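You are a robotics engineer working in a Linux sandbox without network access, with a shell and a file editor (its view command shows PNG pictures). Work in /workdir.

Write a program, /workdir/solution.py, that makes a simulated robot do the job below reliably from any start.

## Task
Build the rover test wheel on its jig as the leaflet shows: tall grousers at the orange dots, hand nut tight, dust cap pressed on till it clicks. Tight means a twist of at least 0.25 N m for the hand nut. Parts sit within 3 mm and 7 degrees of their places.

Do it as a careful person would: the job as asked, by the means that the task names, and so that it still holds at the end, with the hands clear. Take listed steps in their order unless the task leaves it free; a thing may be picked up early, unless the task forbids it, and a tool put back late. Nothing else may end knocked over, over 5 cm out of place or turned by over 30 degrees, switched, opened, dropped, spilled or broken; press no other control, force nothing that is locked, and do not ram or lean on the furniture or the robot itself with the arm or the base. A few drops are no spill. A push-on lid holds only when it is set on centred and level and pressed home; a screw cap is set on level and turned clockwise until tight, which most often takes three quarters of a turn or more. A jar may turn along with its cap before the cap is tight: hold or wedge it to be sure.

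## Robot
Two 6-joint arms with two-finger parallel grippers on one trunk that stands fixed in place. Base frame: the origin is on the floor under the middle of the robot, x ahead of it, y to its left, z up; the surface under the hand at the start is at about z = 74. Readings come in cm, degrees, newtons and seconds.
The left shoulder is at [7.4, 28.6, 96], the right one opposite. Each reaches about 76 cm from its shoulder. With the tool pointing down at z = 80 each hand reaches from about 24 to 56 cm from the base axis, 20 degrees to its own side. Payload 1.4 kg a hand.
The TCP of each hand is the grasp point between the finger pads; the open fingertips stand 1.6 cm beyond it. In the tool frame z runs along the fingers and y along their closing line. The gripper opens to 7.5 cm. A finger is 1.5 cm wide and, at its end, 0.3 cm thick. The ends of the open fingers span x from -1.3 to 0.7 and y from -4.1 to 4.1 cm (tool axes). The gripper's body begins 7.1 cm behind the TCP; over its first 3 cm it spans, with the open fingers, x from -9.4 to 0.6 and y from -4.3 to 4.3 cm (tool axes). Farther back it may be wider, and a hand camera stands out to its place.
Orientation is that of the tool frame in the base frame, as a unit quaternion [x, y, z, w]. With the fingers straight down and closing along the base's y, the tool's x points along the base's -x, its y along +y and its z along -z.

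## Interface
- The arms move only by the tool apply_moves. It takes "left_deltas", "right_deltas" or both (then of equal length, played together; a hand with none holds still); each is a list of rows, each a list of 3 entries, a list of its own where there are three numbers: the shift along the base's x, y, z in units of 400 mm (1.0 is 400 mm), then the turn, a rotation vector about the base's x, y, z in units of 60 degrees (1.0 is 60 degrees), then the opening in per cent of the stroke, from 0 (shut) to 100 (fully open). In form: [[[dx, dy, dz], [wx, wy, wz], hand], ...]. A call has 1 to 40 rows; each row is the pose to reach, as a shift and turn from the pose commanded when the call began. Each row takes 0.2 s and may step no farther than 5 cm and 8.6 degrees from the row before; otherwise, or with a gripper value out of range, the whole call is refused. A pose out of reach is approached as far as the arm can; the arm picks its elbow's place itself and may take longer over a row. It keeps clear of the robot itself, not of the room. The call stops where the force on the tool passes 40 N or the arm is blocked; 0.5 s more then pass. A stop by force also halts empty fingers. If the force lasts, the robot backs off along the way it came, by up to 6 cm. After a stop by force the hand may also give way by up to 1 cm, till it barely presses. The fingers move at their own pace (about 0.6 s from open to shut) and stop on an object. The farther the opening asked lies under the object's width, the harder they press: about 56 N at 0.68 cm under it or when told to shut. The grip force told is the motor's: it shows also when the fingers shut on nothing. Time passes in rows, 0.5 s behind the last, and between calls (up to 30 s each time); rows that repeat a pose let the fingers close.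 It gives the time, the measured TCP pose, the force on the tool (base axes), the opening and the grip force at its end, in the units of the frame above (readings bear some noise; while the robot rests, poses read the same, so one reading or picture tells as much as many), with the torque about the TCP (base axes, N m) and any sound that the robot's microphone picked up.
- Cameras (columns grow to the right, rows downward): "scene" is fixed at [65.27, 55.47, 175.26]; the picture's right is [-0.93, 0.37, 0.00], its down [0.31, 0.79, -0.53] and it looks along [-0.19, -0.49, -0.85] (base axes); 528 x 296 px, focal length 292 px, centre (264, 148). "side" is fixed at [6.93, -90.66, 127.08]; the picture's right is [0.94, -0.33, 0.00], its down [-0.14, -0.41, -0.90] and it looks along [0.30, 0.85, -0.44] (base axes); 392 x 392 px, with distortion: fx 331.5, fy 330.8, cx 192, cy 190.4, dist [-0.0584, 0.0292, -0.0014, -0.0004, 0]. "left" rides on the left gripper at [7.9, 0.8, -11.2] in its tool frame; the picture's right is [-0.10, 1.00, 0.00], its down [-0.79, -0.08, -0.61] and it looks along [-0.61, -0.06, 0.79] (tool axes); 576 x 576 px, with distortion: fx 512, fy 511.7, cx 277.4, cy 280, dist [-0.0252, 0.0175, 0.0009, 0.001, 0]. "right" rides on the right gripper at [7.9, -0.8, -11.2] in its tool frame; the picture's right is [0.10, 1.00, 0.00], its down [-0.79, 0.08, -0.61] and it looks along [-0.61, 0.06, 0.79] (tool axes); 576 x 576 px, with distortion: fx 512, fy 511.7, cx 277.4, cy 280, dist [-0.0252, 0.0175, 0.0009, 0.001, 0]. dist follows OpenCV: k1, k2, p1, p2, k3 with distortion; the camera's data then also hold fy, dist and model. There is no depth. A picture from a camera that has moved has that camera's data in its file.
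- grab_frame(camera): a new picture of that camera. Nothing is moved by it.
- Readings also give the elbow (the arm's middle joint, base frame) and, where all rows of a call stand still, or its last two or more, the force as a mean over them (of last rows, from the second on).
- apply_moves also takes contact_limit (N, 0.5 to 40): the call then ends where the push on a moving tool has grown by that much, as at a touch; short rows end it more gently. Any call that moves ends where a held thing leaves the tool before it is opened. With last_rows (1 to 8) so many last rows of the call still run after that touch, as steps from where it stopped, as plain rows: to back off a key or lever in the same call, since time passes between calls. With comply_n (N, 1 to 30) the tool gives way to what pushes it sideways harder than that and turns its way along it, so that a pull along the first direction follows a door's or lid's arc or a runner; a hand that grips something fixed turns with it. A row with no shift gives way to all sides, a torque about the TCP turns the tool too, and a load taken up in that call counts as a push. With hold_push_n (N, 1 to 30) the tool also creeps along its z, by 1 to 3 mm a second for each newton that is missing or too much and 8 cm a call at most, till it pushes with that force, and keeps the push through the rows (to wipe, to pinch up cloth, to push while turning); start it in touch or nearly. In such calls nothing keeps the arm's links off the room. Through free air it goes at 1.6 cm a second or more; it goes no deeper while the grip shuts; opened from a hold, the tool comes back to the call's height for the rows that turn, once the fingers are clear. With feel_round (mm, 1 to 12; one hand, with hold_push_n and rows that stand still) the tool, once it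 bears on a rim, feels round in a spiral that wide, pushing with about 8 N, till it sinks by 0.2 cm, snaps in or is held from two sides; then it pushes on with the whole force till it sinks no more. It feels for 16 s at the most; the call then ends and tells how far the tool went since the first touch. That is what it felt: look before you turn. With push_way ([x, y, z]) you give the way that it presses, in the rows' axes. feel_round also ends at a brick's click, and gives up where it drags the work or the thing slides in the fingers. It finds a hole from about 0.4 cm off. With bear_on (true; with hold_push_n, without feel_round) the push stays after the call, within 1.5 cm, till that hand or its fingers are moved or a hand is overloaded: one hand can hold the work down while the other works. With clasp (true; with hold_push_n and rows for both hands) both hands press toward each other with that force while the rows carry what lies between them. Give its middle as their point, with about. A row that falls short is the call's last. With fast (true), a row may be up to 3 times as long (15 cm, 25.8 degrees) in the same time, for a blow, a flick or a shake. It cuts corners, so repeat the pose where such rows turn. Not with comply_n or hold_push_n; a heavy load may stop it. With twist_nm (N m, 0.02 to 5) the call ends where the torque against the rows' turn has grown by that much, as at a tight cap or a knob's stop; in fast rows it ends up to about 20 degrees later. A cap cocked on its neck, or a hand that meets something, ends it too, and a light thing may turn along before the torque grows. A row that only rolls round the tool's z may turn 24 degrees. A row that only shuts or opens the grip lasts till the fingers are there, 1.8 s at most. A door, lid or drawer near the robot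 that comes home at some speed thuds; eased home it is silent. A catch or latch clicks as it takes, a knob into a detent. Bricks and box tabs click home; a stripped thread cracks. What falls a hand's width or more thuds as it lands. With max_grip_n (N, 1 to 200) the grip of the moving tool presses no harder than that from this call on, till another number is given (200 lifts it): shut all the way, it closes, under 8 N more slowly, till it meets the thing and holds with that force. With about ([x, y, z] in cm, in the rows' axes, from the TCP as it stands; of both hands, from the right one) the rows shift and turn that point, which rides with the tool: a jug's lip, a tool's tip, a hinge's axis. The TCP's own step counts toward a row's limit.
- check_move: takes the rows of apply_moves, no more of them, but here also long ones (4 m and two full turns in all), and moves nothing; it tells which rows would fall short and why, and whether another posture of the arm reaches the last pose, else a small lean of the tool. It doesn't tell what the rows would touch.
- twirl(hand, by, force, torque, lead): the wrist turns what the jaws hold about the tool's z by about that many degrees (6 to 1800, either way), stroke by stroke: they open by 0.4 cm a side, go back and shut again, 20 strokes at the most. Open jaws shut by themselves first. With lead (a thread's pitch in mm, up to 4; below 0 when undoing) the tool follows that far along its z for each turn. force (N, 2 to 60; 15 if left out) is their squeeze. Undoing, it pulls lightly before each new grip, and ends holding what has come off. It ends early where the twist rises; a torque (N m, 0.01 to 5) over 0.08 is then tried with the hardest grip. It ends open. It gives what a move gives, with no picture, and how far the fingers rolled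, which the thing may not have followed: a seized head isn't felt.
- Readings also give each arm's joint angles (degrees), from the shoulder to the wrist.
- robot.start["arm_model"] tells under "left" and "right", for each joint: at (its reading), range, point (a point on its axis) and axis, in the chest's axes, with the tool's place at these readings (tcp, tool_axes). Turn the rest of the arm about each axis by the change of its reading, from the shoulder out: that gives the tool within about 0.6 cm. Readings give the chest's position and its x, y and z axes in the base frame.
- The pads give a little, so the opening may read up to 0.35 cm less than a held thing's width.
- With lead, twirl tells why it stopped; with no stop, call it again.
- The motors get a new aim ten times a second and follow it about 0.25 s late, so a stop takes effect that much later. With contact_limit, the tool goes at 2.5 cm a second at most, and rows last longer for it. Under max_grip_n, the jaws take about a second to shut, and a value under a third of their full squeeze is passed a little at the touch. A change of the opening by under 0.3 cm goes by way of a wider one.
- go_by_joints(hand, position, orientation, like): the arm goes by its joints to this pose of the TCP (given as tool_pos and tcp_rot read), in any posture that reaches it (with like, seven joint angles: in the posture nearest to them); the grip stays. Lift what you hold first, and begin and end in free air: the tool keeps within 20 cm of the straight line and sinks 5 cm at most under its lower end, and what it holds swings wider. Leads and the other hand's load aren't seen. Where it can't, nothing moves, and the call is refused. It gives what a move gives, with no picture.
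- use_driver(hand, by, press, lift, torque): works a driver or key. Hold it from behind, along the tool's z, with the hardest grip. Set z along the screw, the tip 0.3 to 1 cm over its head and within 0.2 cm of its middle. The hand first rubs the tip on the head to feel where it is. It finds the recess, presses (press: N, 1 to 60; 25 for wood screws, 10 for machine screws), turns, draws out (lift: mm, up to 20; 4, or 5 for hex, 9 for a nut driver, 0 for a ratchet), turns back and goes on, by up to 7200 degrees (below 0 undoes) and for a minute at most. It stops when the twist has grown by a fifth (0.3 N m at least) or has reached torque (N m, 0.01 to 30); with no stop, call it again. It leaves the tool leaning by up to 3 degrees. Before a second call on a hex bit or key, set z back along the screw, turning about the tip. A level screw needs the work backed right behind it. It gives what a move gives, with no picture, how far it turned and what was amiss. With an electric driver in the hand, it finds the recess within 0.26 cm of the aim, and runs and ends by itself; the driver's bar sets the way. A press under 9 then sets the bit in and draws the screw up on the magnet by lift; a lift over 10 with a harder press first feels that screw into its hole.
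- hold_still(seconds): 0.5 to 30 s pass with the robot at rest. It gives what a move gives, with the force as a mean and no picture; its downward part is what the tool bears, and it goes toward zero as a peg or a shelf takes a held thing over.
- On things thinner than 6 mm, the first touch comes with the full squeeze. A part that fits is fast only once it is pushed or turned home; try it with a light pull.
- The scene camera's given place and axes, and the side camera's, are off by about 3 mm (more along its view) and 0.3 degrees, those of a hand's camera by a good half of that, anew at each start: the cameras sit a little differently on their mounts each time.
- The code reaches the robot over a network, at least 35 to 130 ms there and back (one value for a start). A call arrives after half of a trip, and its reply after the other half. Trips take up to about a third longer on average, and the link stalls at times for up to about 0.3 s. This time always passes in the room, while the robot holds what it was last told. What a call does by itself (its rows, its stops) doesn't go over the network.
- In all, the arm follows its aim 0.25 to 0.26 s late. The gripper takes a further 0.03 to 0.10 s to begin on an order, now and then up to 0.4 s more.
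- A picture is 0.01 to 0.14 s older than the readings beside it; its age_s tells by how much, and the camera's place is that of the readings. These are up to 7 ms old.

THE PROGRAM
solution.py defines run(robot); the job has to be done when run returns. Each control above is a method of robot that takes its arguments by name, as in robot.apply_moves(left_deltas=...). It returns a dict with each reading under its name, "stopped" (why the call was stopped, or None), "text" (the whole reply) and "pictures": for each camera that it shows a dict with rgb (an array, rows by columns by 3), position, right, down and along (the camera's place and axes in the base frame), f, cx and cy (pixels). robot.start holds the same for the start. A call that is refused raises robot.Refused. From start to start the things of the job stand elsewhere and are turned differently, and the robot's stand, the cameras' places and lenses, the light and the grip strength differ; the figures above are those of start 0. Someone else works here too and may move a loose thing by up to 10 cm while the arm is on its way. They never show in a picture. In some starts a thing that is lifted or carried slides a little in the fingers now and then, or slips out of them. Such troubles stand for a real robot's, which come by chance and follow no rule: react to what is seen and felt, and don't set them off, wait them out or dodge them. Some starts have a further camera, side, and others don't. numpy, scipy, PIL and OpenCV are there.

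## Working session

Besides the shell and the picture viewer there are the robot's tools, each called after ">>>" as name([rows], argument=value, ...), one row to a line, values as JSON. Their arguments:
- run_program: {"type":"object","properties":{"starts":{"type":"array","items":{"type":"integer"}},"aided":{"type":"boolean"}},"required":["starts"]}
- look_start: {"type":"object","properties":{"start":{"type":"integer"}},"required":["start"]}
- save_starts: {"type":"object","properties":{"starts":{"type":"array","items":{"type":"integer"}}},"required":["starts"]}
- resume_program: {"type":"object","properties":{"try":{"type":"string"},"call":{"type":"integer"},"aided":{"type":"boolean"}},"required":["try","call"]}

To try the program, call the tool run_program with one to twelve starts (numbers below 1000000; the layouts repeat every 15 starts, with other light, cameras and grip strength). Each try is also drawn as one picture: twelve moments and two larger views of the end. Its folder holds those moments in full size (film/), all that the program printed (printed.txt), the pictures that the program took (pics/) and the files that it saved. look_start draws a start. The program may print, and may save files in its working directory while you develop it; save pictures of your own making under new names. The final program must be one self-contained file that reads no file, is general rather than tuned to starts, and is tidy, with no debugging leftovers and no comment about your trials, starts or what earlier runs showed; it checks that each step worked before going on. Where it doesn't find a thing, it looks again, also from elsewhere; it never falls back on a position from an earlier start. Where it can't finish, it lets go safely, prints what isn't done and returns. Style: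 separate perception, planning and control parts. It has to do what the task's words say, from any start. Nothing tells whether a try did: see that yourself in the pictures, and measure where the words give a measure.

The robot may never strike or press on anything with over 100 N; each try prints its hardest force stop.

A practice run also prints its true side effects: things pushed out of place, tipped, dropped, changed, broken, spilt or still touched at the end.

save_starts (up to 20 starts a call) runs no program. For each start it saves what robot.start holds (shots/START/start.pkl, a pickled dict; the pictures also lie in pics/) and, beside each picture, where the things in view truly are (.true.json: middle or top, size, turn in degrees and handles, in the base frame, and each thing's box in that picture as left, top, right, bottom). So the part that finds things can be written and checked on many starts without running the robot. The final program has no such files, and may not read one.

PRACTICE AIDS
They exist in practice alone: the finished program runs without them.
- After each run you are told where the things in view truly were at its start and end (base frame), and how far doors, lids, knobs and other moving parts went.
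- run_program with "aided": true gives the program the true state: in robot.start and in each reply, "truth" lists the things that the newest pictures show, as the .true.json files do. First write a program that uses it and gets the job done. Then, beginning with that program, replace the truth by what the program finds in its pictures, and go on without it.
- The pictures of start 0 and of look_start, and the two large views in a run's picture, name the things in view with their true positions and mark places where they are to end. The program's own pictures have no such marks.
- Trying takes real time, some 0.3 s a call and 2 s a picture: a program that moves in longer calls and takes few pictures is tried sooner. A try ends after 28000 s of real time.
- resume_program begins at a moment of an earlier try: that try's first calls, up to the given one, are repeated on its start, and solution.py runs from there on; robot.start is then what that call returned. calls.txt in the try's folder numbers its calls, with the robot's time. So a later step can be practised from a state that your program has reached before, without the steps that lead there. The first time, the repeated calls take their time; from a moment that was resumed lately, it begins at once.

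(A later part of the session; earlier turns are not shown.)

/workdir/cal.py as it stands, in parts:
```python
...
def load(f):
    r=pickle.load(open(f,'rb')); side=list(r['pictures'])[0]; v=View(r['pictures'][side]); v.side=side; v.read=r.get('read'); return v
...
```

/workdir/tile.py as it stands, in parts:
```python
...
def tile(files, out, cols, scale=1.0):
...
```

```bash
cd /workdir && cat cal.py && cat tile.py && ls shots/0 shots/0/* && python3 -c "
import json
d=json.load(open('shots/0/pics/000_scene.true.json')) if __import__('os').path.exists('shots/0/pics/000_scene.true.json') else None
print(json.dumps(d)[:3000])"
```

```text
# offline measuring tools
import numpy as np, cv2, pickle
from scipy.spatial.transform import Rotation as Rot
from scipy.spatial import ConvexHull
from scipy.optimize import least_squares
np.set_printoptions(precision=3,suppress=True,linewidth=170)
def pose(R=np.eye(3),p=(0,0,0)):
    T=np.eye(4);T[:3,:3]=R;T[:3,3]=p;return T
def vec2T(v): return pose(Rot.from_rotvec(v[3:],degrees=True).as_matrix(),v[:3])
def T2vec(T): return np.r_[T[:3,3],Rot.from_matrix(T[:3,:3]).as_rotvec(degrees=True)]
inv=np.linalg.inv
def tf(T,P): return np.asarray(P)@T[:3,:3].T+T[:3,3]
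def yawT(p,a): return pose(Rot.from_euler('z',a,degrees=True).as_matrix(),p)
class View:
    def __init__(s,p):
        s.rgb=p['rgb']; s.im=cv2.GaussianBlur(s.rgb.astype(np.float32),(0,0),0.6)
        s.T=pose(Rot.from_matrix(np.c_[p['right'],p['down'],p['along']]).as_matrix(),p['position'])
        s.f=np.array([p['f'],p.get('fy',p['f'])]); s.c=np.array([p['cx'],p['cy']]); s.d=np.array(p.get('dist',np.zeros(5)))
        s.K=np.array([[s.f[0],0,s.c[0]],[0,s.f[1],s.c[1]],[0,0,1]])
    def proj(s,P):
        x=P[...,0]/P[...,2];y=P[...,1]/P[...,2];r=x*x+y*y;k1,k2,p1,p2,k3=s.d
        g=1+r*(k1+r*(k2+r*k3))
        return np.stack([x*g+2*p1*x*y+p2*(r+2*x*x),y*g+p1*(r+2*y*y)+2*p2*x*y],-1)*s.f+s.c
    def ray(s,u):
        x=cv2.undistortPoints(np.array(u,float).reshape(-1,1,2),s.K,s.d).reshape(-1,2); return np.c_[x,np.ones(len(x))]
    def search(s,u,n,r,ch=None,thr=4):
        t=np.arange(-r-1,r+1.01,0.5); q=(u[:,None]+t[None,:,None]*n[:,None]).astype(np.float32)
        pr=cv2.remap(s.im,q[...,0],q[...,1],cv2.INTER_LINEAR,borderMode=cv2.BORDER_REPLICATE)
        g=pr[:,:-2]-pr[:,2:]; t=t[1:-1]
        g=np.linalg.norm(g,axis=2)/1.73 if ch is None else g@np.array(ch,float)
        pk=(g[:,1:-1]>=g[:,:-2])&(g[:,1:-1]>g[:,2:])&(g[:,1:-1]>thr)
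        sc=np.where(pk,np.sqrt(np.abs(g[:,1:-1]))*np.exp(-0.5*(t[1:-1]/(0.7*r))**2),0)
        i=sc.argmax(1)+1; k=np.arange(len(u)); a,b,c=g[k,i-1],g[k,i],g[k,i+1]
        off=t[i]+0.25*(a-c)/np.minimum(a-2*b+c,-1e-6)
        ok=(sc.max(1)>0)&(u>3).all(1)&(u[:,0]<s.rgb.shape[1]-4)&(u[:,1]<s.rgb.shape[0]-4)
        return off,ok
def load(f):
    r=pickle.load(open(f,'rb')); side=list(r['pictures'])[0]; v=View(r['pictures'][side]); v.side=side; v.read=r.get('read'); return v
def seg(a,b,n):
    a=np.array(a,float);b=np.array(b,float);t=(np.arange(n)+1)/(n+1)
    return np.c_[a+t[:,None]*(b-a),np.tile((b-a)/np.linalg.norm(b-a),(n,1))]
def arc(r,z,a0,a1,n,c=(0,0)):
    a=np.radians(a0+(a1-a0)*(np.arange(n)+.5)/n); s=np.sign(a1-a0)
    return np.c_[c[0]+r*np.cos(a),c[1]+r*np.sin(a),np.full(n,z),-s*np.sin(a),s*np.cos(a),0*a]
def rep(E,n,a0=0):
    out=[]
    for k in range(n):
        R=yawT((0,0,0),a0+360*k/n)[:3,:3]; out.append(np.c_[E[:,:3]@R.T,E[:,3:]@R.T])
    return np.vstack(out)
def hidden(P,cam,verts):
    eq=ConvexHull(verts).equations; d=cam-P
    a=P@eq[:,:3].T+eq[:,3]+0.01; b=d@eq[:,:3].T
    with np.errstate(all='ignore'): t=-a/b
    lo=np.where(b<0,t,0).max(1); hi=np.where(b>0,t,1).min(1)
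    return np.maximum(lo,0)<np.minimum(hi,1)
def fingermask(v):
    m=np.zeros(v.rgb.shape[:2],np.uint8)
    for p in ([(138,214),(162,222),(164,576),(0,576),(0,345),(85,275)],[(402,196),(422,192),(470,250),(576,315),(576,576),(440,576),(402,270)],[(0,445),(576,430),(576,576),(0,576)]):
        p=np.array(p)
        if v.side=='right': p=np.c_[555-p[:,0],p[:,1]]; p[p[:,0]<0,0]=0; p[p[:,0]==555,0]=576
        cv2.fillPoly(m,[p.astype(np.int32)],1)
    return m
def draw(v,pts,z=2,col=(0,0,255),im=None):
    if im is None: im=cv2.resize(v.rgb[:,:,::-1],None,fx=z,fy=z,interpolation=cv2.INTER_CUBIC)
    for u in pts:
        if np.abs(u).max()<3000: cv2.circle(im,tuple(np.round(((u+.5)*z-.5)*16).astype(int).tolist()),16,col,-1,cv2.LINE_AA,4)
    return im
def fitgeom(V,Ts,model,g0,fixed=(),radii=(8,6,5,4,3,2,2,2),prior=.3,mask=fingermask,thr=4,gp=.5):
    names=list(g0); g0=np.array([g0[n] for n in names],float); g=g0.copy(); w=np.array([1000 if n in fixed else gp for n in names]); T0=list(Ts)
    D=lambda x: dict(zip(names,x))
    for r in radii:
        obs=[]; cams=[inv(T)[:3,3] for T in Ts]
        for k,(v,T,cam) in enumerate(zip(V,Ts,cams)):
            E,occ=model(D(g),cam,k); fm=mask(v); o=[]
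            for e,ch in E:
                u=v.proj(tf(T,e[:,:3])); t=v.proj(tf(T,e[:,:3]+.01*e[:,3:]))-u; t/=np.linalg.norm(t,axis=1)[:,None]
                n=np.c_[-t[:,1],t[:,0]]
                off,ok=v.search(u,n,r,ch,thr); ui=np.clip(u,0,575).astype(int); ok&=fm[ui[:,1],ui[:,0]]==0
                for oc in occ: ok&=~hidden(e[:,:3],cam,oc[:,:3])
                o.append((u+off[:,None]*n,n,ok))
            obs.append([np.concatenate(a) for a in zip(*o)])
        def f(x):
            out=[(x[:len(g)]-g0)*w]
            for k,(v,T) in enumerate(zip(V,Ts)):
                P=np.vstack([e for e,_ in model(D(x[:len(g)]),cams[k],k)[0]])[:,:3]; Tk=T@vec2T(x[len(g)+6*k:][:6])
                u,n,ok=obs[k]; out.append(((v.proj(tf(Tk,P[ok]))-u[ok])*n[ok]).sum(1)); out.append(T2vec(inv(T0[k])@Tk)*prior)
            return np.concatenate(out)
        s=least_squares(f,np.r_[g,np.zeros(6*len(V))],loss='cauchy',f_scale=max(.5,r/4),max_nfev=15); g=s.x[:len(g)]
        Ts=[T@vec2T(s.x[len(g)+6*k:][:6]) for k,T in enumerate(Ts)]
    print(round(np.median(np.abs(s.fun)),3),len(s.fun),D(g.round(3).tolist()))
    pts=[v.proj(tf(T,np.vstack([e for e,_ in model(D(g),cams[k],k)[0]])[obs[k][2],:3])) for k,(v,T) in enumerate(zip(V,Ts))]
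    for k in range(len(V)): print('  ',T2vec(inv(T0[k])@Ts[k]))
    return D(g),Ts,pts
def crop(v,pts,size=450):
    c=(pts.min(0)+pts.max(0))/2; h=(pts.max(0)-pts.min(0)).max()/2+8; z=size/(2*h)
    M=np.array([[z,0,size/2-z*c[0]],[0,z,size/2-z*c[1]]]); im=cv2.warpAffine(v.rgb[:,:,::-1].copy(),M,(size,size),flags=cv2.INTER_CUBIC)
    for u in pts: cv2.circle(im,tuple(np.round((M@np.r_[u,1])*16).astype(int).tolist()),18,(255,0,255),-1,cv2.LINE_AA,4)
    return im
def shift_to(v,T,P,u):
    p=tf(T,[P])[0]; d=v.ray([u])[0]; d*=np.linalg.norm(p)/np.linalg.norm(d); T=T.copy(); T[:3,3]+=d-p; return T
def cyl(r,z0,z1,n=24): return np.vstack([arc(r,z,0,360,n) for z in (z0,z1)])
import sys, cv2, numpy as np
def tile(files, out, cols, scale=1.0):
    ims=[cv2.imread(f) if isinstance(f,str) else f for f in files]
    ims=[cv2.resize(i,None,fx=scale,fy=scale,interpolation=cv2.INTER_CUBIC if scale>1 else cv2.INTER_AREA) for i in ims]
    h=max(i.shape[0] for i in ims); w=max(i.shape[1] for i in ims)
    rows=(len(ims)+cols-1)//cols
    o=np.zeros((rows*h,cols*w,3),np.uint8)
    for k,i in enumerate(ims):
        o[(k//cols)*h:(k//cols)*h+i.shape[0],(k%cols)*w:(k%cols)*w+i.shape[1]]=i
    cv2.imwrite(out,o)
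if __name__=='__main__':
    tile(sys.argv[4:],sys.argv[1],int(sys.argv[2]),float(sys.argv[3]))
shots/0/start.pkl

shots/0:
pics
start.pkl

shots/0/pics:
000_left.json
000_left.png
000_left.true.json
000_right.json
000_right.png
000_right.true.json
000_scene.json
000_scene.png
000_scene.true.json
000_side.json
000_side.png
000_side.true.json
{"time_s": 0.0, "things": [{"name": "hub spacer", "centre": [29.5, -0.6, 75.8], "size": [5.0, 5.0, 1.6], "yaw": -131.0, "tilt": 0, "foot_top_z": [75.0, 76.6], "box": [290, 135, 303, 147]}, {"name": "wheel drum", "centre": [46.6, 38.4, 78.0], "size": [18.0, 17.4, 6.0], "yaw": -111.0, "tilt": 0, "foot_top_z": [75.0, 81.0], "box": [271, 217, 328, 278]}, {"name": "tall grouser", "centre": [26.5, 8.8, 77.8], "size": [3.0, 1.4, 5.6], "yaw": -94.0, "tilt": 0, "foot_top_z": [75.0, 80.5], "box": [311, 148, 318, 161]}, {"name": "short grouser", "centre": [32.4, -12.1, 77.8], "size": [2.1, 1.4, 5.6], "yaw": 113.0, "tilt": 0, "foot_top_z": [75.0, 80.5], "box": [276, 113, 282, 124]}, {"name": "tall grouser", "centre": [35.7, 17.1, 77.8], "size": [3.0, 1.4, 5.6], "yaw": 169.0, "tilt": 0, "foot_top_z": [75.0, 80.5], "box": [296, 176, 306, 185]}, {"name": "short grouser", "centre": [32.6, -19.2, 77.8], "size": [2.1, 1.4, 5.6], "yaw": -139.0, "tilt": 0, "foot_top_z": [75.0, 80.5], "box": [270, 101, 274, 113]}, {"name": "tall grouser", "centre": [23.0, 22.8, 76.8], "size": [3.0, 1.4, 5.6], "yaw": 69.0, "tilt": 0, "foot_top_z": [74.0, 79.5], "box": [335, 176, 342, 190]}, {"name": "short grouser", "centre": [29.7, -22.8, 77.8], "size": [2.1, 1.4, 5.6], "yaw": -180.0, "tilt": 0, "foot_top_z": [75.0, 80.5], "box": [273, 94, 278, 103]}, {"name": "tall grouser", "centre": [31.6, 25.6, 77.8], "size": [3.0, 1.4, 5.6], "yaw": -67.0, "tilt": 0, "foot_top_z": [75.0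, 80.5], "box": [318, 190, 328, 203]}, {"name": "short grouser", "centre": [24.0, -26.2, 77.8], "size": [2.1, 1.4, 5.6], "yaw": -171.0, "tilt": 0, "foot_top_z": [75.0, 80.5]}, {"name": "tall grouser", "centre": [32.3, 33.1, 77.8], "size": [3.0, 1.4, 5.6], "yaw": -7.0, "tilt": 0, "foot_top_z": [75.0, 80.5], "box": [325, 211, 337, 220]}, {"name": "short grouser", "centre": [32.9, -37.7, 77.8], "size": [2.1, 1.4, 5.6], "yaw": -88.0, "tilt": 0, "foot_top_z": [75.0, 80.5], "box": [256, 72, 259, 84]}, {"name": "wheel cover", "centre": [47.0, -36.3, 75.8], "size": [18.0, 18.0, 1.6], "yaw": -90.0, "tilt": 0, "foot_top_z": [75.0, 76.6], "box": [210, 78, 249, 108]}, {"name": "thick washer", "centre": [53.0, -20.3, 76.3], "size": [3.8, 3.8, 0.6], "yaw": -90.0, "tilt": 0, "foot_top_z": [76.0, 76.6], "box": [222, 117, 232, 124]}, {"name": "hand nut", "centre": [41.3, -20.1, 75.9], "size": [4.0, 4.0, 1.9], "yaw": 11.0, "tilt": 0, "foot_top_z": [75.0, 76.9], "box": [248, 109, 258, 118]}, {"name": "dust cap", "centre": [38.0, 11.7, 75.8], "size": [2.0, 2.0, 1.7], "yaw": 94.0, "tilt": 0, "foot_top_z": [75.0, 76.7]}]}
```

View /workdir/start0/pics/000_scene.png

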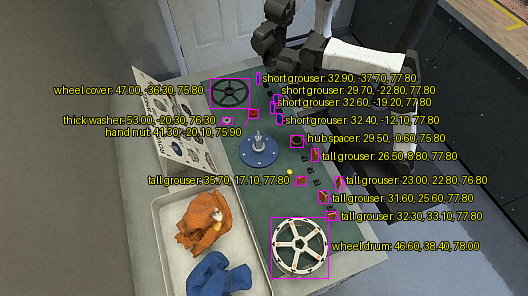

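```bash
cd /workdir && mkdir -p v && python3 tile.py v/a.png 3 1.0 shots/{0,1,2,3,5,7,8,9,10}/pics/000_scene.png && python3 tile.py v/b.png 3 1.0 shots/0/pics/000_left.png shots/0/pics/000_right.png shots/0/pics/000_side.png && ls runs runs/004_start0 | head -80; cat m_err2.py
```

```text
runs:
002_start0
003_start0
004_start0
005_start0
006_start0
006_start2

runs/004_start0:
calls.txt
film
film.png
pics
printed.txt
solution.py
v00.pkl
v01.pkl
v02.pkl
v03.pkl
v04.pkl
v05.pkl
v06.pkl
v07.pkl
v08.pkl
v09.pkl
v10.pkl
v11.pkl
v12.pkl
v13.pkl
v14.pkl
v15.pkl
v16.pkl
v17.pkl
v18.pkl
v19.pkl
v20.pkl
v21.pkl
from cal import *
from kin0 import Kin,J
import sys
def grav(K,q):
    p,R,P,A=K.fk(q,True)
    # point masses: elbow, wrist, hand
    pts=[(P[2],1.2,1),((P[2]+P[3])/2,.5,2),(P[3],.45,2),(P[4],.45,3),(p+R@[-4.4,0,-12],1.0,5)]
    return np.array([sum(m*.0981*np.cross(c-P[j],[0,0,-1])@A[j] for c,m,l in pts if l>=j) for j in range(6)])
for run,s,jp in (('006_start0',0,(45.4,-2,75)),('006_start2',2,(55.4,-7,75))):
    D=pickle.load(open(f'err_{run}.pkl','rb')); st=pickle.load(open(f'shots/{s}/start.pkl','rb'))
    D=[d for d in D if float(d[4][0])<.3]
    K={x:Kin(st,x) for x in ('left','right')}
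    rows=[]
    for side,read,Tc,Tj,_ in D:
        q=np.array(read[side+'_joint angles'])[J]; p,R,P,A=K[side].fk(q,True)
        Tt=pose(Rot.from_quat(read[side+'_tcp_rot']).as_matrix(),read[side+'_tool_pos'])
        true=yawT(jp,0)@inv(Tj); E=true@inv(Tc)
        e=np.r_[tf(E,[p])[0]-p,Rot.from_matrix(E[:3,:3]).as_rotvec(degrees=True)]
        Jm=np.vstack([np.cross(A,p-P).T*np.pi/180,A.T])
        rows.append((side,q,e,Jm,grav(K[side],q),p,R))
    def design(r,mode):
        side,q,e,Jm,g,p,R=r; k=0 if side=='left' else 1
        c=p-np.array(jp); B=[np.c_[[-1,0,0,0,0,0],[0,-1,0,0,0,0],[c[1]*np.pi/180,-c[0]*np.pi/180,0,0,0,-1]]]
        cols=[Jm]
        if 'g' in mode: cols.append(Jm[:,1:]*g[1:])
        if 's' in mode: cols.append(Jm[:,4:]*np.tanh(g[4:]/.05))
        if 'c' in mode: cols.append(np.block([[R,np.zeros((3,3))],[np.zeros((3,3)),R]]))
        if 'b' in mode:
            c=p-np.array([6,30-60*k,92]); cols.append(np.block([[np.eye(3),np.cross(np.eye(3),c).T[:,:2]*np.pi/180],[np.zeros((3,3)),np.eye(3)[:,:2]]]))
        if 'k' in mode: cols.append(Jm*(q-[30,30,80,60,90,0])/57)
        X=np.hstack(cols); return np.hstack(B+([X,0*X] if k==0 else [0*X,X]))
    w=np.array([10,10,10,5,5,5.])
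    for mode in ('','g','c','gc','gsc','gscb','gsck'):
        X=np.vstack([design(r,mode)*w[:,None] for r in rows]); y=np.concatenate([r[2]*w for r in rows])
        lam=np.full(X.shape[1],.7); lam[2]=30
        x=np.linalg.solve(X.T@X+np.diag(lam**2),X.T@y); res=(y-X@x).reshape(-1,6)/w
        n=(len(x)-3)//2
        print(run,mode,res.std(0))
        if mode in('gc','gsc'): print('   ',x[:3],'\n    L',x[3:3+n],'\n    R',x[3+n:])
        if mode=='gsc' and s==0:
            for r,e in zip(rows[:21],res): print(r[1],np.linalg.solve(r[3],e),e)
```

View /workdir/v/a.png

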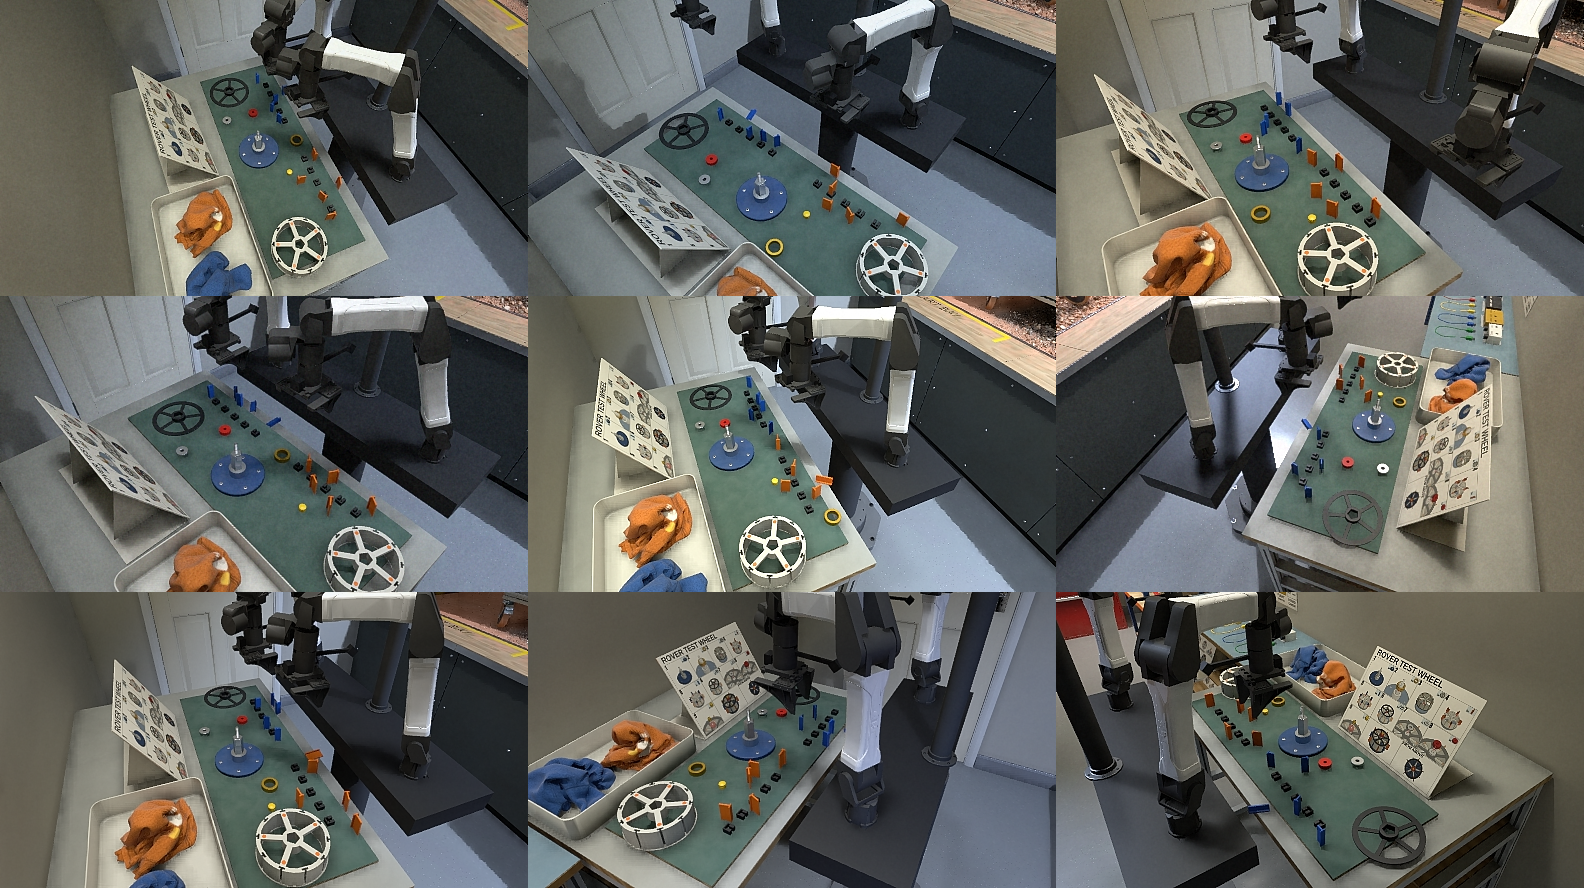

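View /workdir/v/b.png

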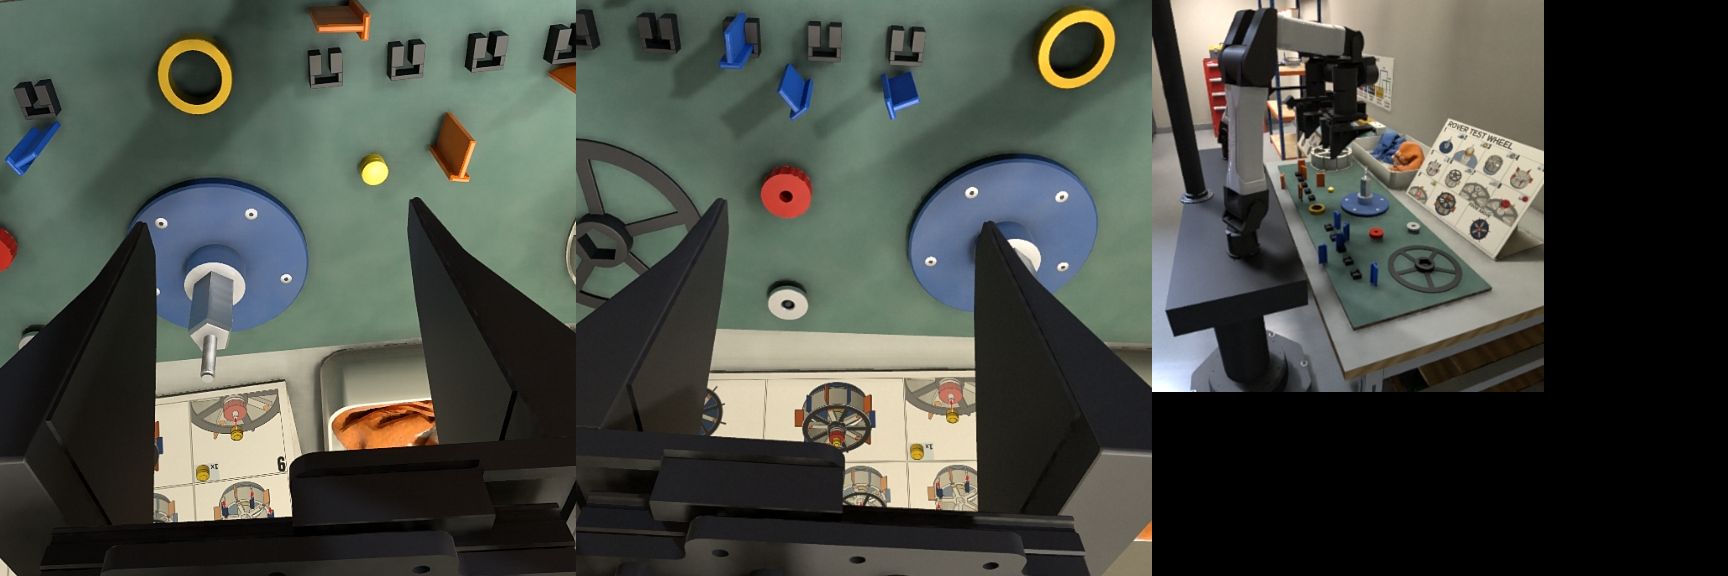

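```bash
cd /workdir && python3 -c "
import pickle,cv2
from tile import tile
ims=[]
for i in range(22):
    r=pickle.load(open(f'runs/004_start0/v{i:02d}.pkl','rb')); p=list(r['pictures'].values())[0]; im=p['rgb'][:,:,::-1].copy(); cv2.putText(im,str(i),(10,560),0,1.5,(0,255,255),3); ims.append(im)
tile(ims,'v/a.png',6,0.55)
"; cat m_drum.py m_rest.py m_jig.py m_grip2.py
```

```text
from cal import *
from tile import tile
V=[load(f'runs/004_start0/v{k:02d}.pkl') for k in range(7)]
names='Ro r1 r2 w1 w2 ws Rh ap rd dr Rf zf ri'.split()
g0=np.array([8.72,7.95,8.4,.75,.25,.7,2.48,1.43,6.8,.5,9,.4,7.65])
def model(g):
    Ro,r1,r2,w1,w2,ws,Rh,ap,rd,dr,Rf,zf,ri=g; z=6
    c=[(Ro,-w2,z),(r2,-w2,z),(r2,-w1,z),(r1,-w1,z),(r1,w1,z),(r2,w1,z),(r2,w2,z),(Ro,w2,z)]
    slot=np.vstack([seg(a,b,n) for a,b,n in zip(c,c[1:],(1,2,2,5,2,2,1))]+[arc(Ro,z,4,32,6)])
    sp=np.vstack([seg((2.5,-ws,z),(7,-ws,z),8),seg((7,ws,z),(2.5,ws,z),8),arc(Rh,z,25,47,3),seg((ap,.8,z),(ap,-.8,z),5),seg((-ri,-1,z),(-ri,1,z),5)])
    return np.vstack([rep(slot,10),rep(sp,5)]),rep(arc(dr,z,0,360,12,(rd,0)),5),arc(Rf,zf,0,360,100)
W=yawT((46.6,38.4,75),-111+18)
Ts=[]
for v in V:
    im=v.rgb.astype(float)
    m=((im[...,0]>130)&(im[...,0]-im[...,2]>80)&(im[...,1]<0.85*im[...,0])).astype(np.uint8)
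    n,l,stt,c=cv2.connectedComponentsWithStats(m); c=c[(stt[:,4]>60)&(stt[:,4]<900)]
    T=inv(v.T)@W; D=np.array([[6.7*np.cos(a),6.7*np.sin(a),6] for a in np.radians(np.arange(5)*72)])
    u=v.proj(tf(T,D)); d=np.linalg.norm(u[:,None]-c,axis=2); ok=d.min(1)<35; cc=c[d.argmin(1)][ok]
    f=lambda x: np.r_[(v.proj(tf(T@vec2T(x),D[ok]))-cc).ravel(),x*.3]
    x=least_squares(f,np.zeros(6)).x; print(ok.sum(),x); Ts.append(T@vec2T(x))
g=g0.copy()
for it,r in enumerate([6,5,4,3,2,2,2]):
    obs=[]
    for v,T in zip(V,Ts):
        E=model(g); fm=fingermask(v); o=[]
        for j,(e,ch) in enumerate(zip(E,[(.33,.33,.33),(.7,0,-.7),None])):
            u=v.proj(tf(T,e[:,:3])); t=v.proj(tf(T,e[:,:3]+.01*e[:,3:]))-u; t/=np.linalg.norm(t,axis=1)[:,None]
            n=np.c_[-t[:,1],t[:,0]]
            off,ok=v.search(u,n,r,ch,8); ui=np.clip(u,0,575).astype(int); ok&=fm[ui[:,1],ui[:,0]]==0
            if j==2: ok&=~hidden(e[:,:3],inv(T)[:3,3],np.vstack([arc(8.7,.5,0,360,30)[:,:3],arc(8.7,6,0,360,30)[:,:3]]))
            o.append((u+off[:,None]*n,n,ok))
        obs.append([np.concatenate(a) for a in zip(*o)])
    def f(x):
        P=np.vstack(model(x[:len(g)]))[:,:3]; out=[(x[:len(g)]-g0)*2,[(x[10]-9)*1000]]
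        for k,(v,T) in enumerate(zip(V,Ts)):
            u,n,ok=obs[k]; out.append(((v.proj(tf(T@vec2T(x[len(g)+6*k:][:6]),P[ok]))-u[ok])*n[ok]).sum(1))
        return np.concatenate(out)
    s=least_squares(f,np.r_[g,np.zeros(6*len(V))],loss='cauchy',f_scale=max(.5,r/4)); g=s.x[:len(g)]
    Ts=[T@vec2T(s.x[len(g)+6*k:][:6]) for k,T in enumerate(Ts)]
    print(np.median(np.abs(s.fun)),len(s.fun),dict(zip(names,g.round(3).tolist())))
for v,T in zip(V,Ts):
    Tt=pose(Rot.from_quat(v.read['left_tcp_rot']).as_matrix(),v.read['left_tool_pos'])
    true=W@inv(T)@inv(v.T)@Tt
    print(np.array(v.read['left_joint angles']),true[:3,3]-Tt[:3,3],Rot.from_matrix(true[:3,:3]@Tt[:3,:3].T).as_rotvec(degrees=True))

out=[]
for k in (0,1):
    v,T=V[k],Ts[k]; xs=np.arange(-9.5,9.5,.025); X,Y=np.meshgrid(xs,-xs[230:530]); u=v.proj(tf(T,np.stack([X,Y,0*X+6],-1))).astype(np.float32)
    out.append(cv2.remap(v.rgb[:,:,::-1].copy(),u[...,0],u[...,1],cv2.INTER_CUBIC))
    u=v.proj(tf(T@yawT((0,0,0),216),np.stack([X,Y,0*X+6],-1))).astype(np.float32)
    out.append(cv2.remap(v.rgb[:,:,::-1].copy(),u[...,0],u[...,1],cv2.INTER_CUBIC))
tile(out,'v/a.png',2,1)
pickle.dump(Ts,open('drumT.pkl','wb'))
from cal import *
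from tile import tile
A=[load(f'runs/004_start0/v{k:02d}.pkl') for k in range(22)]
out=[]
def penta(ap,z,n): return rep(seg((ap,-ap*.7265,z),(ap,ap*.7265,z),n),5)
def cover(g,cam,k):
    sp=np.vstack([seg((2.7,-g['ws'],g['zs']),(7,-g['ws'],g['zs']),8),seg((7,g['ws'],g['zs']),(2.7,g['ws'],g['zs']),8),arc(g['Ri'],g['zr'],10,62,10)])
    return [(arc(g['Ro'],g['zr'],0,360,90),None),(rep(sp,5,36),None),(arc(g['Rh'],g['zh'],0,360,30),None),(penta(g['ap'],g['zh'],5),None)],[cyl(g['Rh']-.03,0,g['zh']-.03)]
V=A[18:21]; Ts=[shift_to(v,inv(v.T)@yawT((47,-36.3,75),0),(0,0,1.6),u) for v,u in zip(V,[(262,153),(260,158),(263,152)])]
g,Ts,pts=fitgeom(V,Ts,cover,dict(Ro=9,zr=.4,Ri=7.4,ws=.6,zs=.4,Rh=2.3,zh=1.6,ap=1.43),fixed=('Ro','zh'),thr=2)
out+=[crop(v,p) for v,p in zip(V[1:],pts[1:])]
def ring(g,cam,k): return [(arc(g['R'],g['h'],0,360,60),None),(arc(g['r'],g['h'],0,360,30),None)],[]
for k,W,u,g in [(15,(29.5,-.6,75),(260,142),dict(R=2.5,r=1.8,h=1.6)),(16,(41.3,-20.1,75),(251,147),dict(R=2,r=.52,h=1.9)),(17,(53,-20.3,76),(247,152),dict(R=1.9,r=.55,h=.6))]:
    v=A[k]; g,Ts,pts=fitgeom([v],[shift_to(v,inv(v.T)@yawT(W,0),(0,0,g['h']),u)],ring,g,fixed=('R','h')); out.append(crop(v,pts[0]))
def box(x0,x1,w,z0,z1,c,cz):
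    return np.array([(x,y*(w-d),z) for z,d in ((z0,c),(z0+cz,0),(z1-cz,0),(z1,c)) for x in (x0+d,x1-d) for y in (-1,1)])
HULL={}
def grouser(g,cam,k):
    pcs=[box(0,g['th'],g['wh'],0,5.55,g['c'],g['cz']),box(g['th']/2,g['L'],g['wb'],g['b0'],g['b1'],g['c'],g['cz'])]
    key=(k,tuple(cam))
    if key not in HULL:
        d=np.array([1,0,2.8])-cam; d/=np.linalg.norm(d); e1=np.cross([0,0,1],d); e1/=np.linalg.norm(e1); e2=np.cross(d,e1)
        pr=lambda P: np.c_[(P-cam)@e1,(P-cam)@e2]/((P-cam)@d)[:,None]
        H=[ConvexHull(pr(p)) for p in pcs]; L=[]
        for i,h in enumerate(H):
            vs=h.vertices[::-1]
            for a,b in zip(vs,np.roll(vs,-1)):
                n=int(np.linalg.norm(h.points[a]-h.points[b])*512/3)
                for t in (np.arange(n)+.5)/max(n,1):
                    q=pr((pcs[i][a]*(1-t)+pcs[i][b]*t)[None])[0]
                    if (H[1-i].equations@np.r_[q,1]).max()>1.5/512: L.append((i,a,b,t))
        HULL[key]=L
    E=np.array([np.r_[pcs[i][a]*(1-t)+pcs[i][b]*t,pcs[i][b]-pcs[i][a]] for i,a,b,t in HULL[key]])
    return [(E,CH)],[]
CH=(.8,-.4,-.4)
V=[A[k] for k in (7,8,9,14)]
Ts=[shift_to(v,inv(v.T)@yawT((35.7,17.1,75),169)@pose(p=(-1.5,0,0)),(.2,0,5.55),u) for v,u in zip(V,[(278,181),(297,197),(412,177),(485,223)])]
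g,Ts,pts=fitgeom(V,Ts,grouser,dict(th=.4,wh=.7,L=3.0,wb=.2,b0=.1,b1=5.4,c=.1,cz=.12),fixed=('L',),prior=.6)
out+=[crop(v,p) for v,p in zip(V,pts)]
tile(out,'v/a.png',3,1)
from cal import *
from tile import tile
V=[load(f'runs/004_start0/v{k:02d}.pkl') for k in (10,11,12,13,14)]
names='Rd zd rs zs sr Rc zc ap zp ap2 zp2 Rs zt Rt a0'.split()
g0=np.array([8.0,1.0,6.1,1.1,.5,2.2,3.0,1.38,9.2,1.2,9.6,.4,13.4,.32,0])
def penta(ap,z,n): return rep(seg((ap,-ap*.7265,z),(ap,ap*.7265,z),n),5)
def pverts(ap,z): return rep(np.array([[ap,ap*.7265,z,0,0,1.]]),5)
def model(g,cam):
    Rd,zd,rs,zs,sr,Rc,zc,ap,zp,ap2,zp2,Rs,zt,Rt,a0=g
    a=np.arctan2(cam[1],cam[0]); b=np.arccos(Rs/np.hypot(*cam[:2]))
    stud=np.vstack([seg((Rs*np.cos(a+s*b),Rs*np.sin(a+s*b),zp2+.8),(Rs*np.cos(a+s*b),Rs*np.sin(a+s*b),zt-.2),8) for s in (1,-1)])
    return [arc(Rd,zd,0,360,90),rep(arc(sr,zs,0,360,10,(rs,0)),5,a0),arc(Rc,zc,0,360,40),rep(seg((ap,ap*.7265,zc),(ap,ap*.7265,zp),8),5),penta(ap,zp,5),penta(ap2,zp2,5),stud,arc(Rt,zt,0,360,12),penta(ap,zc,4)]
CH=[None,(.33,.33,.33),(.33,.33,.33),None,None,None,None,None,None]
W=yawT((45.4,-2,75),0)
man=[[(141,85),(347,85),(191,186),(301,186),(245,5)],[(212,7),(369,23),(166,128),(373,144)],[(122,42),(334,29),(297,143),(184,148)],[(118,85),(338,96)],[(129,47),(363,22),(262,97)]]
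tops=[(250,252),(294,298),(208,203),(204,261),(206,241)]; coll=[(246,135),(280,134),(228,86),(224,83),(227,36)]
Ts=[]
for v,c,tp,co in zip(V,man,tops,coll):
    c=np.array(c,float);T=inv(v.T)@W; D=np.array([[6.1*np.cos(a),6.1*np.sin(a),1.1] for a in np.radians(np.arange(5)*72)])
    u=v.proj(tf(T,D)); i=np.linalg.norm(u[:,None]-c,axis=2).argmin(0); D=np.vstack([D[i],[0,0,13.4],[0,0,3]]); c=np.vstack([c,tp,co])
    f=lambda x: np.r_[(v.proj(tf(T@vec2T(x),D))-c).ravel(),x*.3]
    s=least_squares(f,np.zeros(6)); print(s.x,s.fun[:-6].round(0)); Ts.append(T@vec2T(s.x))
g=g0.copy()
for it,r in enumerate([7,6,5,4,3,2,2,2]):
    obs=[];cams=[inv(T)[:3,3] for T in Ts]
    for v,T,cam in zip(V,Ts,cams):
        E=model(g,cam); fm=fingermask(v); o=[]
        occ=[np.vstack([pverts(g[7]-.01,g[6]-1),pverts(g[7]-.01,g[8]),pverts(g[9]-.01,g[10]-.01)])[:,:3],np.vstack([arc(g[5]-.02,z,0,360,30) for z in (0,g[6]-.02)])[:,:3],np.vstack([arc(g[11]-.02,z,0,360,30) for z in (5,g[12]-.1)])[:,:3]]
        for j,(e,ch) in enumerate(zip(E,CH)):
            u=v.proj(tf(T,e[:,:3])); t=v.proj(tf(T,e[:,:3]+.01*e[:,3:]))-u; t/=np.linalg.norm(t,axis=1)[:,None]
            n=np.c_[-t[:,1],t[:,0]]
            off,ok=v.search(u,n,r,ch,4); ui=np.clip(u,0,575).astype(int); ok&=fm[ui[:,1],ui[:,0]]==0
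            for oc in occ: ok&=~hidden(e[:,:3],cam,oc)
            o.append((u+off[:,None]*n,n,ok))
        obs.append([np.concatenate(a) for a in zip(*o)])
    def f(x):
        out=[(x[:len(g)]-g0)*.5,[(x[0]-8)*1000,(x[1]-1)*1000]]
        for k,(v,T) in enumerate(zip(V,Ts)):
            P=np.vstack(model(x[:len(g)],cams[k]))[:,:3]
            u,n,ok=obs[k]; out.append(((v.proj(tf(T@vec2T(x[len(g)+6*k:][:6]),P[ok]))-u[ok])*n[ok]).sum(1))
        return np.concatenate(out)
    s=least_squares(f,np.r_[g,np.zeros(6*len(V))],loss='cauchy',f_scale=max(.5,r/4)); g=s.x[:len(g)]
    Ts=[T@vec2T(s.x[len(g)+6*k:][:6]) for k,T in enumerate(Ts)]
    print(np.median(np.abs(s.fun)),len(s.fun),dict(zip(names,g.round(3).tolist()))) if it>5 else 0
for v,T in zip(V,Ts):
    Tt=pose(Rot.from_quat(v.read[v.side+'_tcp_rot']).as_matrix(),v.read[v.side+'_tool_pos'])
    true=W@inv(T)@inv(v.T)@Tt
    print(np.array(v.read[v.side+'_joint angles']),true[:3,3]-Tt[:3,3],Rot.from_matrix(true[:3,:3]@Tt[:3,:3].T).as_rotvec(degrees=True))
tile([draw(V[k],V[k].proj(tf(Ts[k],np.vstack(model(g,cams[k]))[obs[k][2],:3])))[:640,100:900] for k in (0,1,3,4)],'v/a.png',2,1)
from cal import *
from tile import tile
A=[load(f'runs/005_start0/v{k:02d}.pkl') for k in range(11)]
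def rect(v,f,xs,zs,s,step=1):
    T=inv(v.T)@pose(Rot.from_quat(v.read['left_tcp_rot']).as_matrix(),v.read['left_tool_pos'])
    a=np.arange(*xs,1/s); b=np.arange(*zs,1/s); X,Z=np.meshgrid(a,b); u=v.proj(tf(T,f(X,Z))).astype(np.float32)
    im=cv2.remap((255*(v.rgb[:,:,::-1]/255.)**.5).astype(np.uint8),u[...,0],u[...,1],cv2.INTER_CUBIC)
    for x in range(xs[0],xs[1],step):
        for z in range(zs[0],zs[1],step): cv2.circle(im,(int((x-xs[0])*s),int((z-zs[0])*s)),3 if x%5==0 and z%5==0 else 1,(0,0,255) if x and z else (0,255,0),-1)
    return im
tile([rect(A[4],lambda X,Z:np.stack([X,0*X,Z],-1),(-12,2),(-10,3),45),rect(A[0],lambda X,Z:np.stack([X,0*X,Z],-1),(-16,12),(-26,2),22),rect(A[2],lambda X,Z:np.stack([0*X+.6,X,Z],-1),(-7,7),(-10,3),45)],'v/a.png',3,1)
# own camera triangulation over the openings
def tri(obs):
    M=0;b=0
    for k,u,s in obs:
        v=A[k]; T=inv(pose(Rot.from_quat(v.read['left_tcp_rot']).as_matrix(),v.read['left_tool_pos']))@v.T
        d=(v.ray([u])@T[:3,:3].T)[0]; d/=np.linalg.norm(d); o=T[:3,3]-[0,s*v.read['left_grip_width']/2,0]; P=np.eye(3)-np.outer(d,d); M=M+P; b=b+P@o
    return np.linalg.solve(M,b)
off=[(0,-130),(576,-130),(1152,-130),(0,446-130),(576,446-130)]
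def O(s,*us): return [(6+i,np.array(u)-off[i],s) for i,u in enumerate(us) if u]
print('tip L',tri(O(-1,(142,92),(755,88),(1371,85),(245,529),(850,526))))
print('tip R',tri(O(1,(414,68),(950,71),(1486,74),(307,523),(854,526))))
print('kink L',tri(O(-1,(90,157),(712,152),(1337,147),(215,587),(828,583))))
print('kink R',tri(O(1,(463,120),(993,124),(1524,129),(341,580),(880,583))))
print('base in L',tri(O(-1,(24,331),(665,328),(1308,324),None,None)))
print('notch L',tri(O(-1,(47,291),(682,288),(1322,286),(208,727),(833,725))))
print('base out L',tri(O(-1,None,None,(1194,325),(85,770),(711,768))))
print('base out R',tri(O(1,None,None,(1672,312),(470,760),(990,762))))
print('tip back L',tri(O(-1,(156,122),(767,117),(1380,113),None,None)))
```

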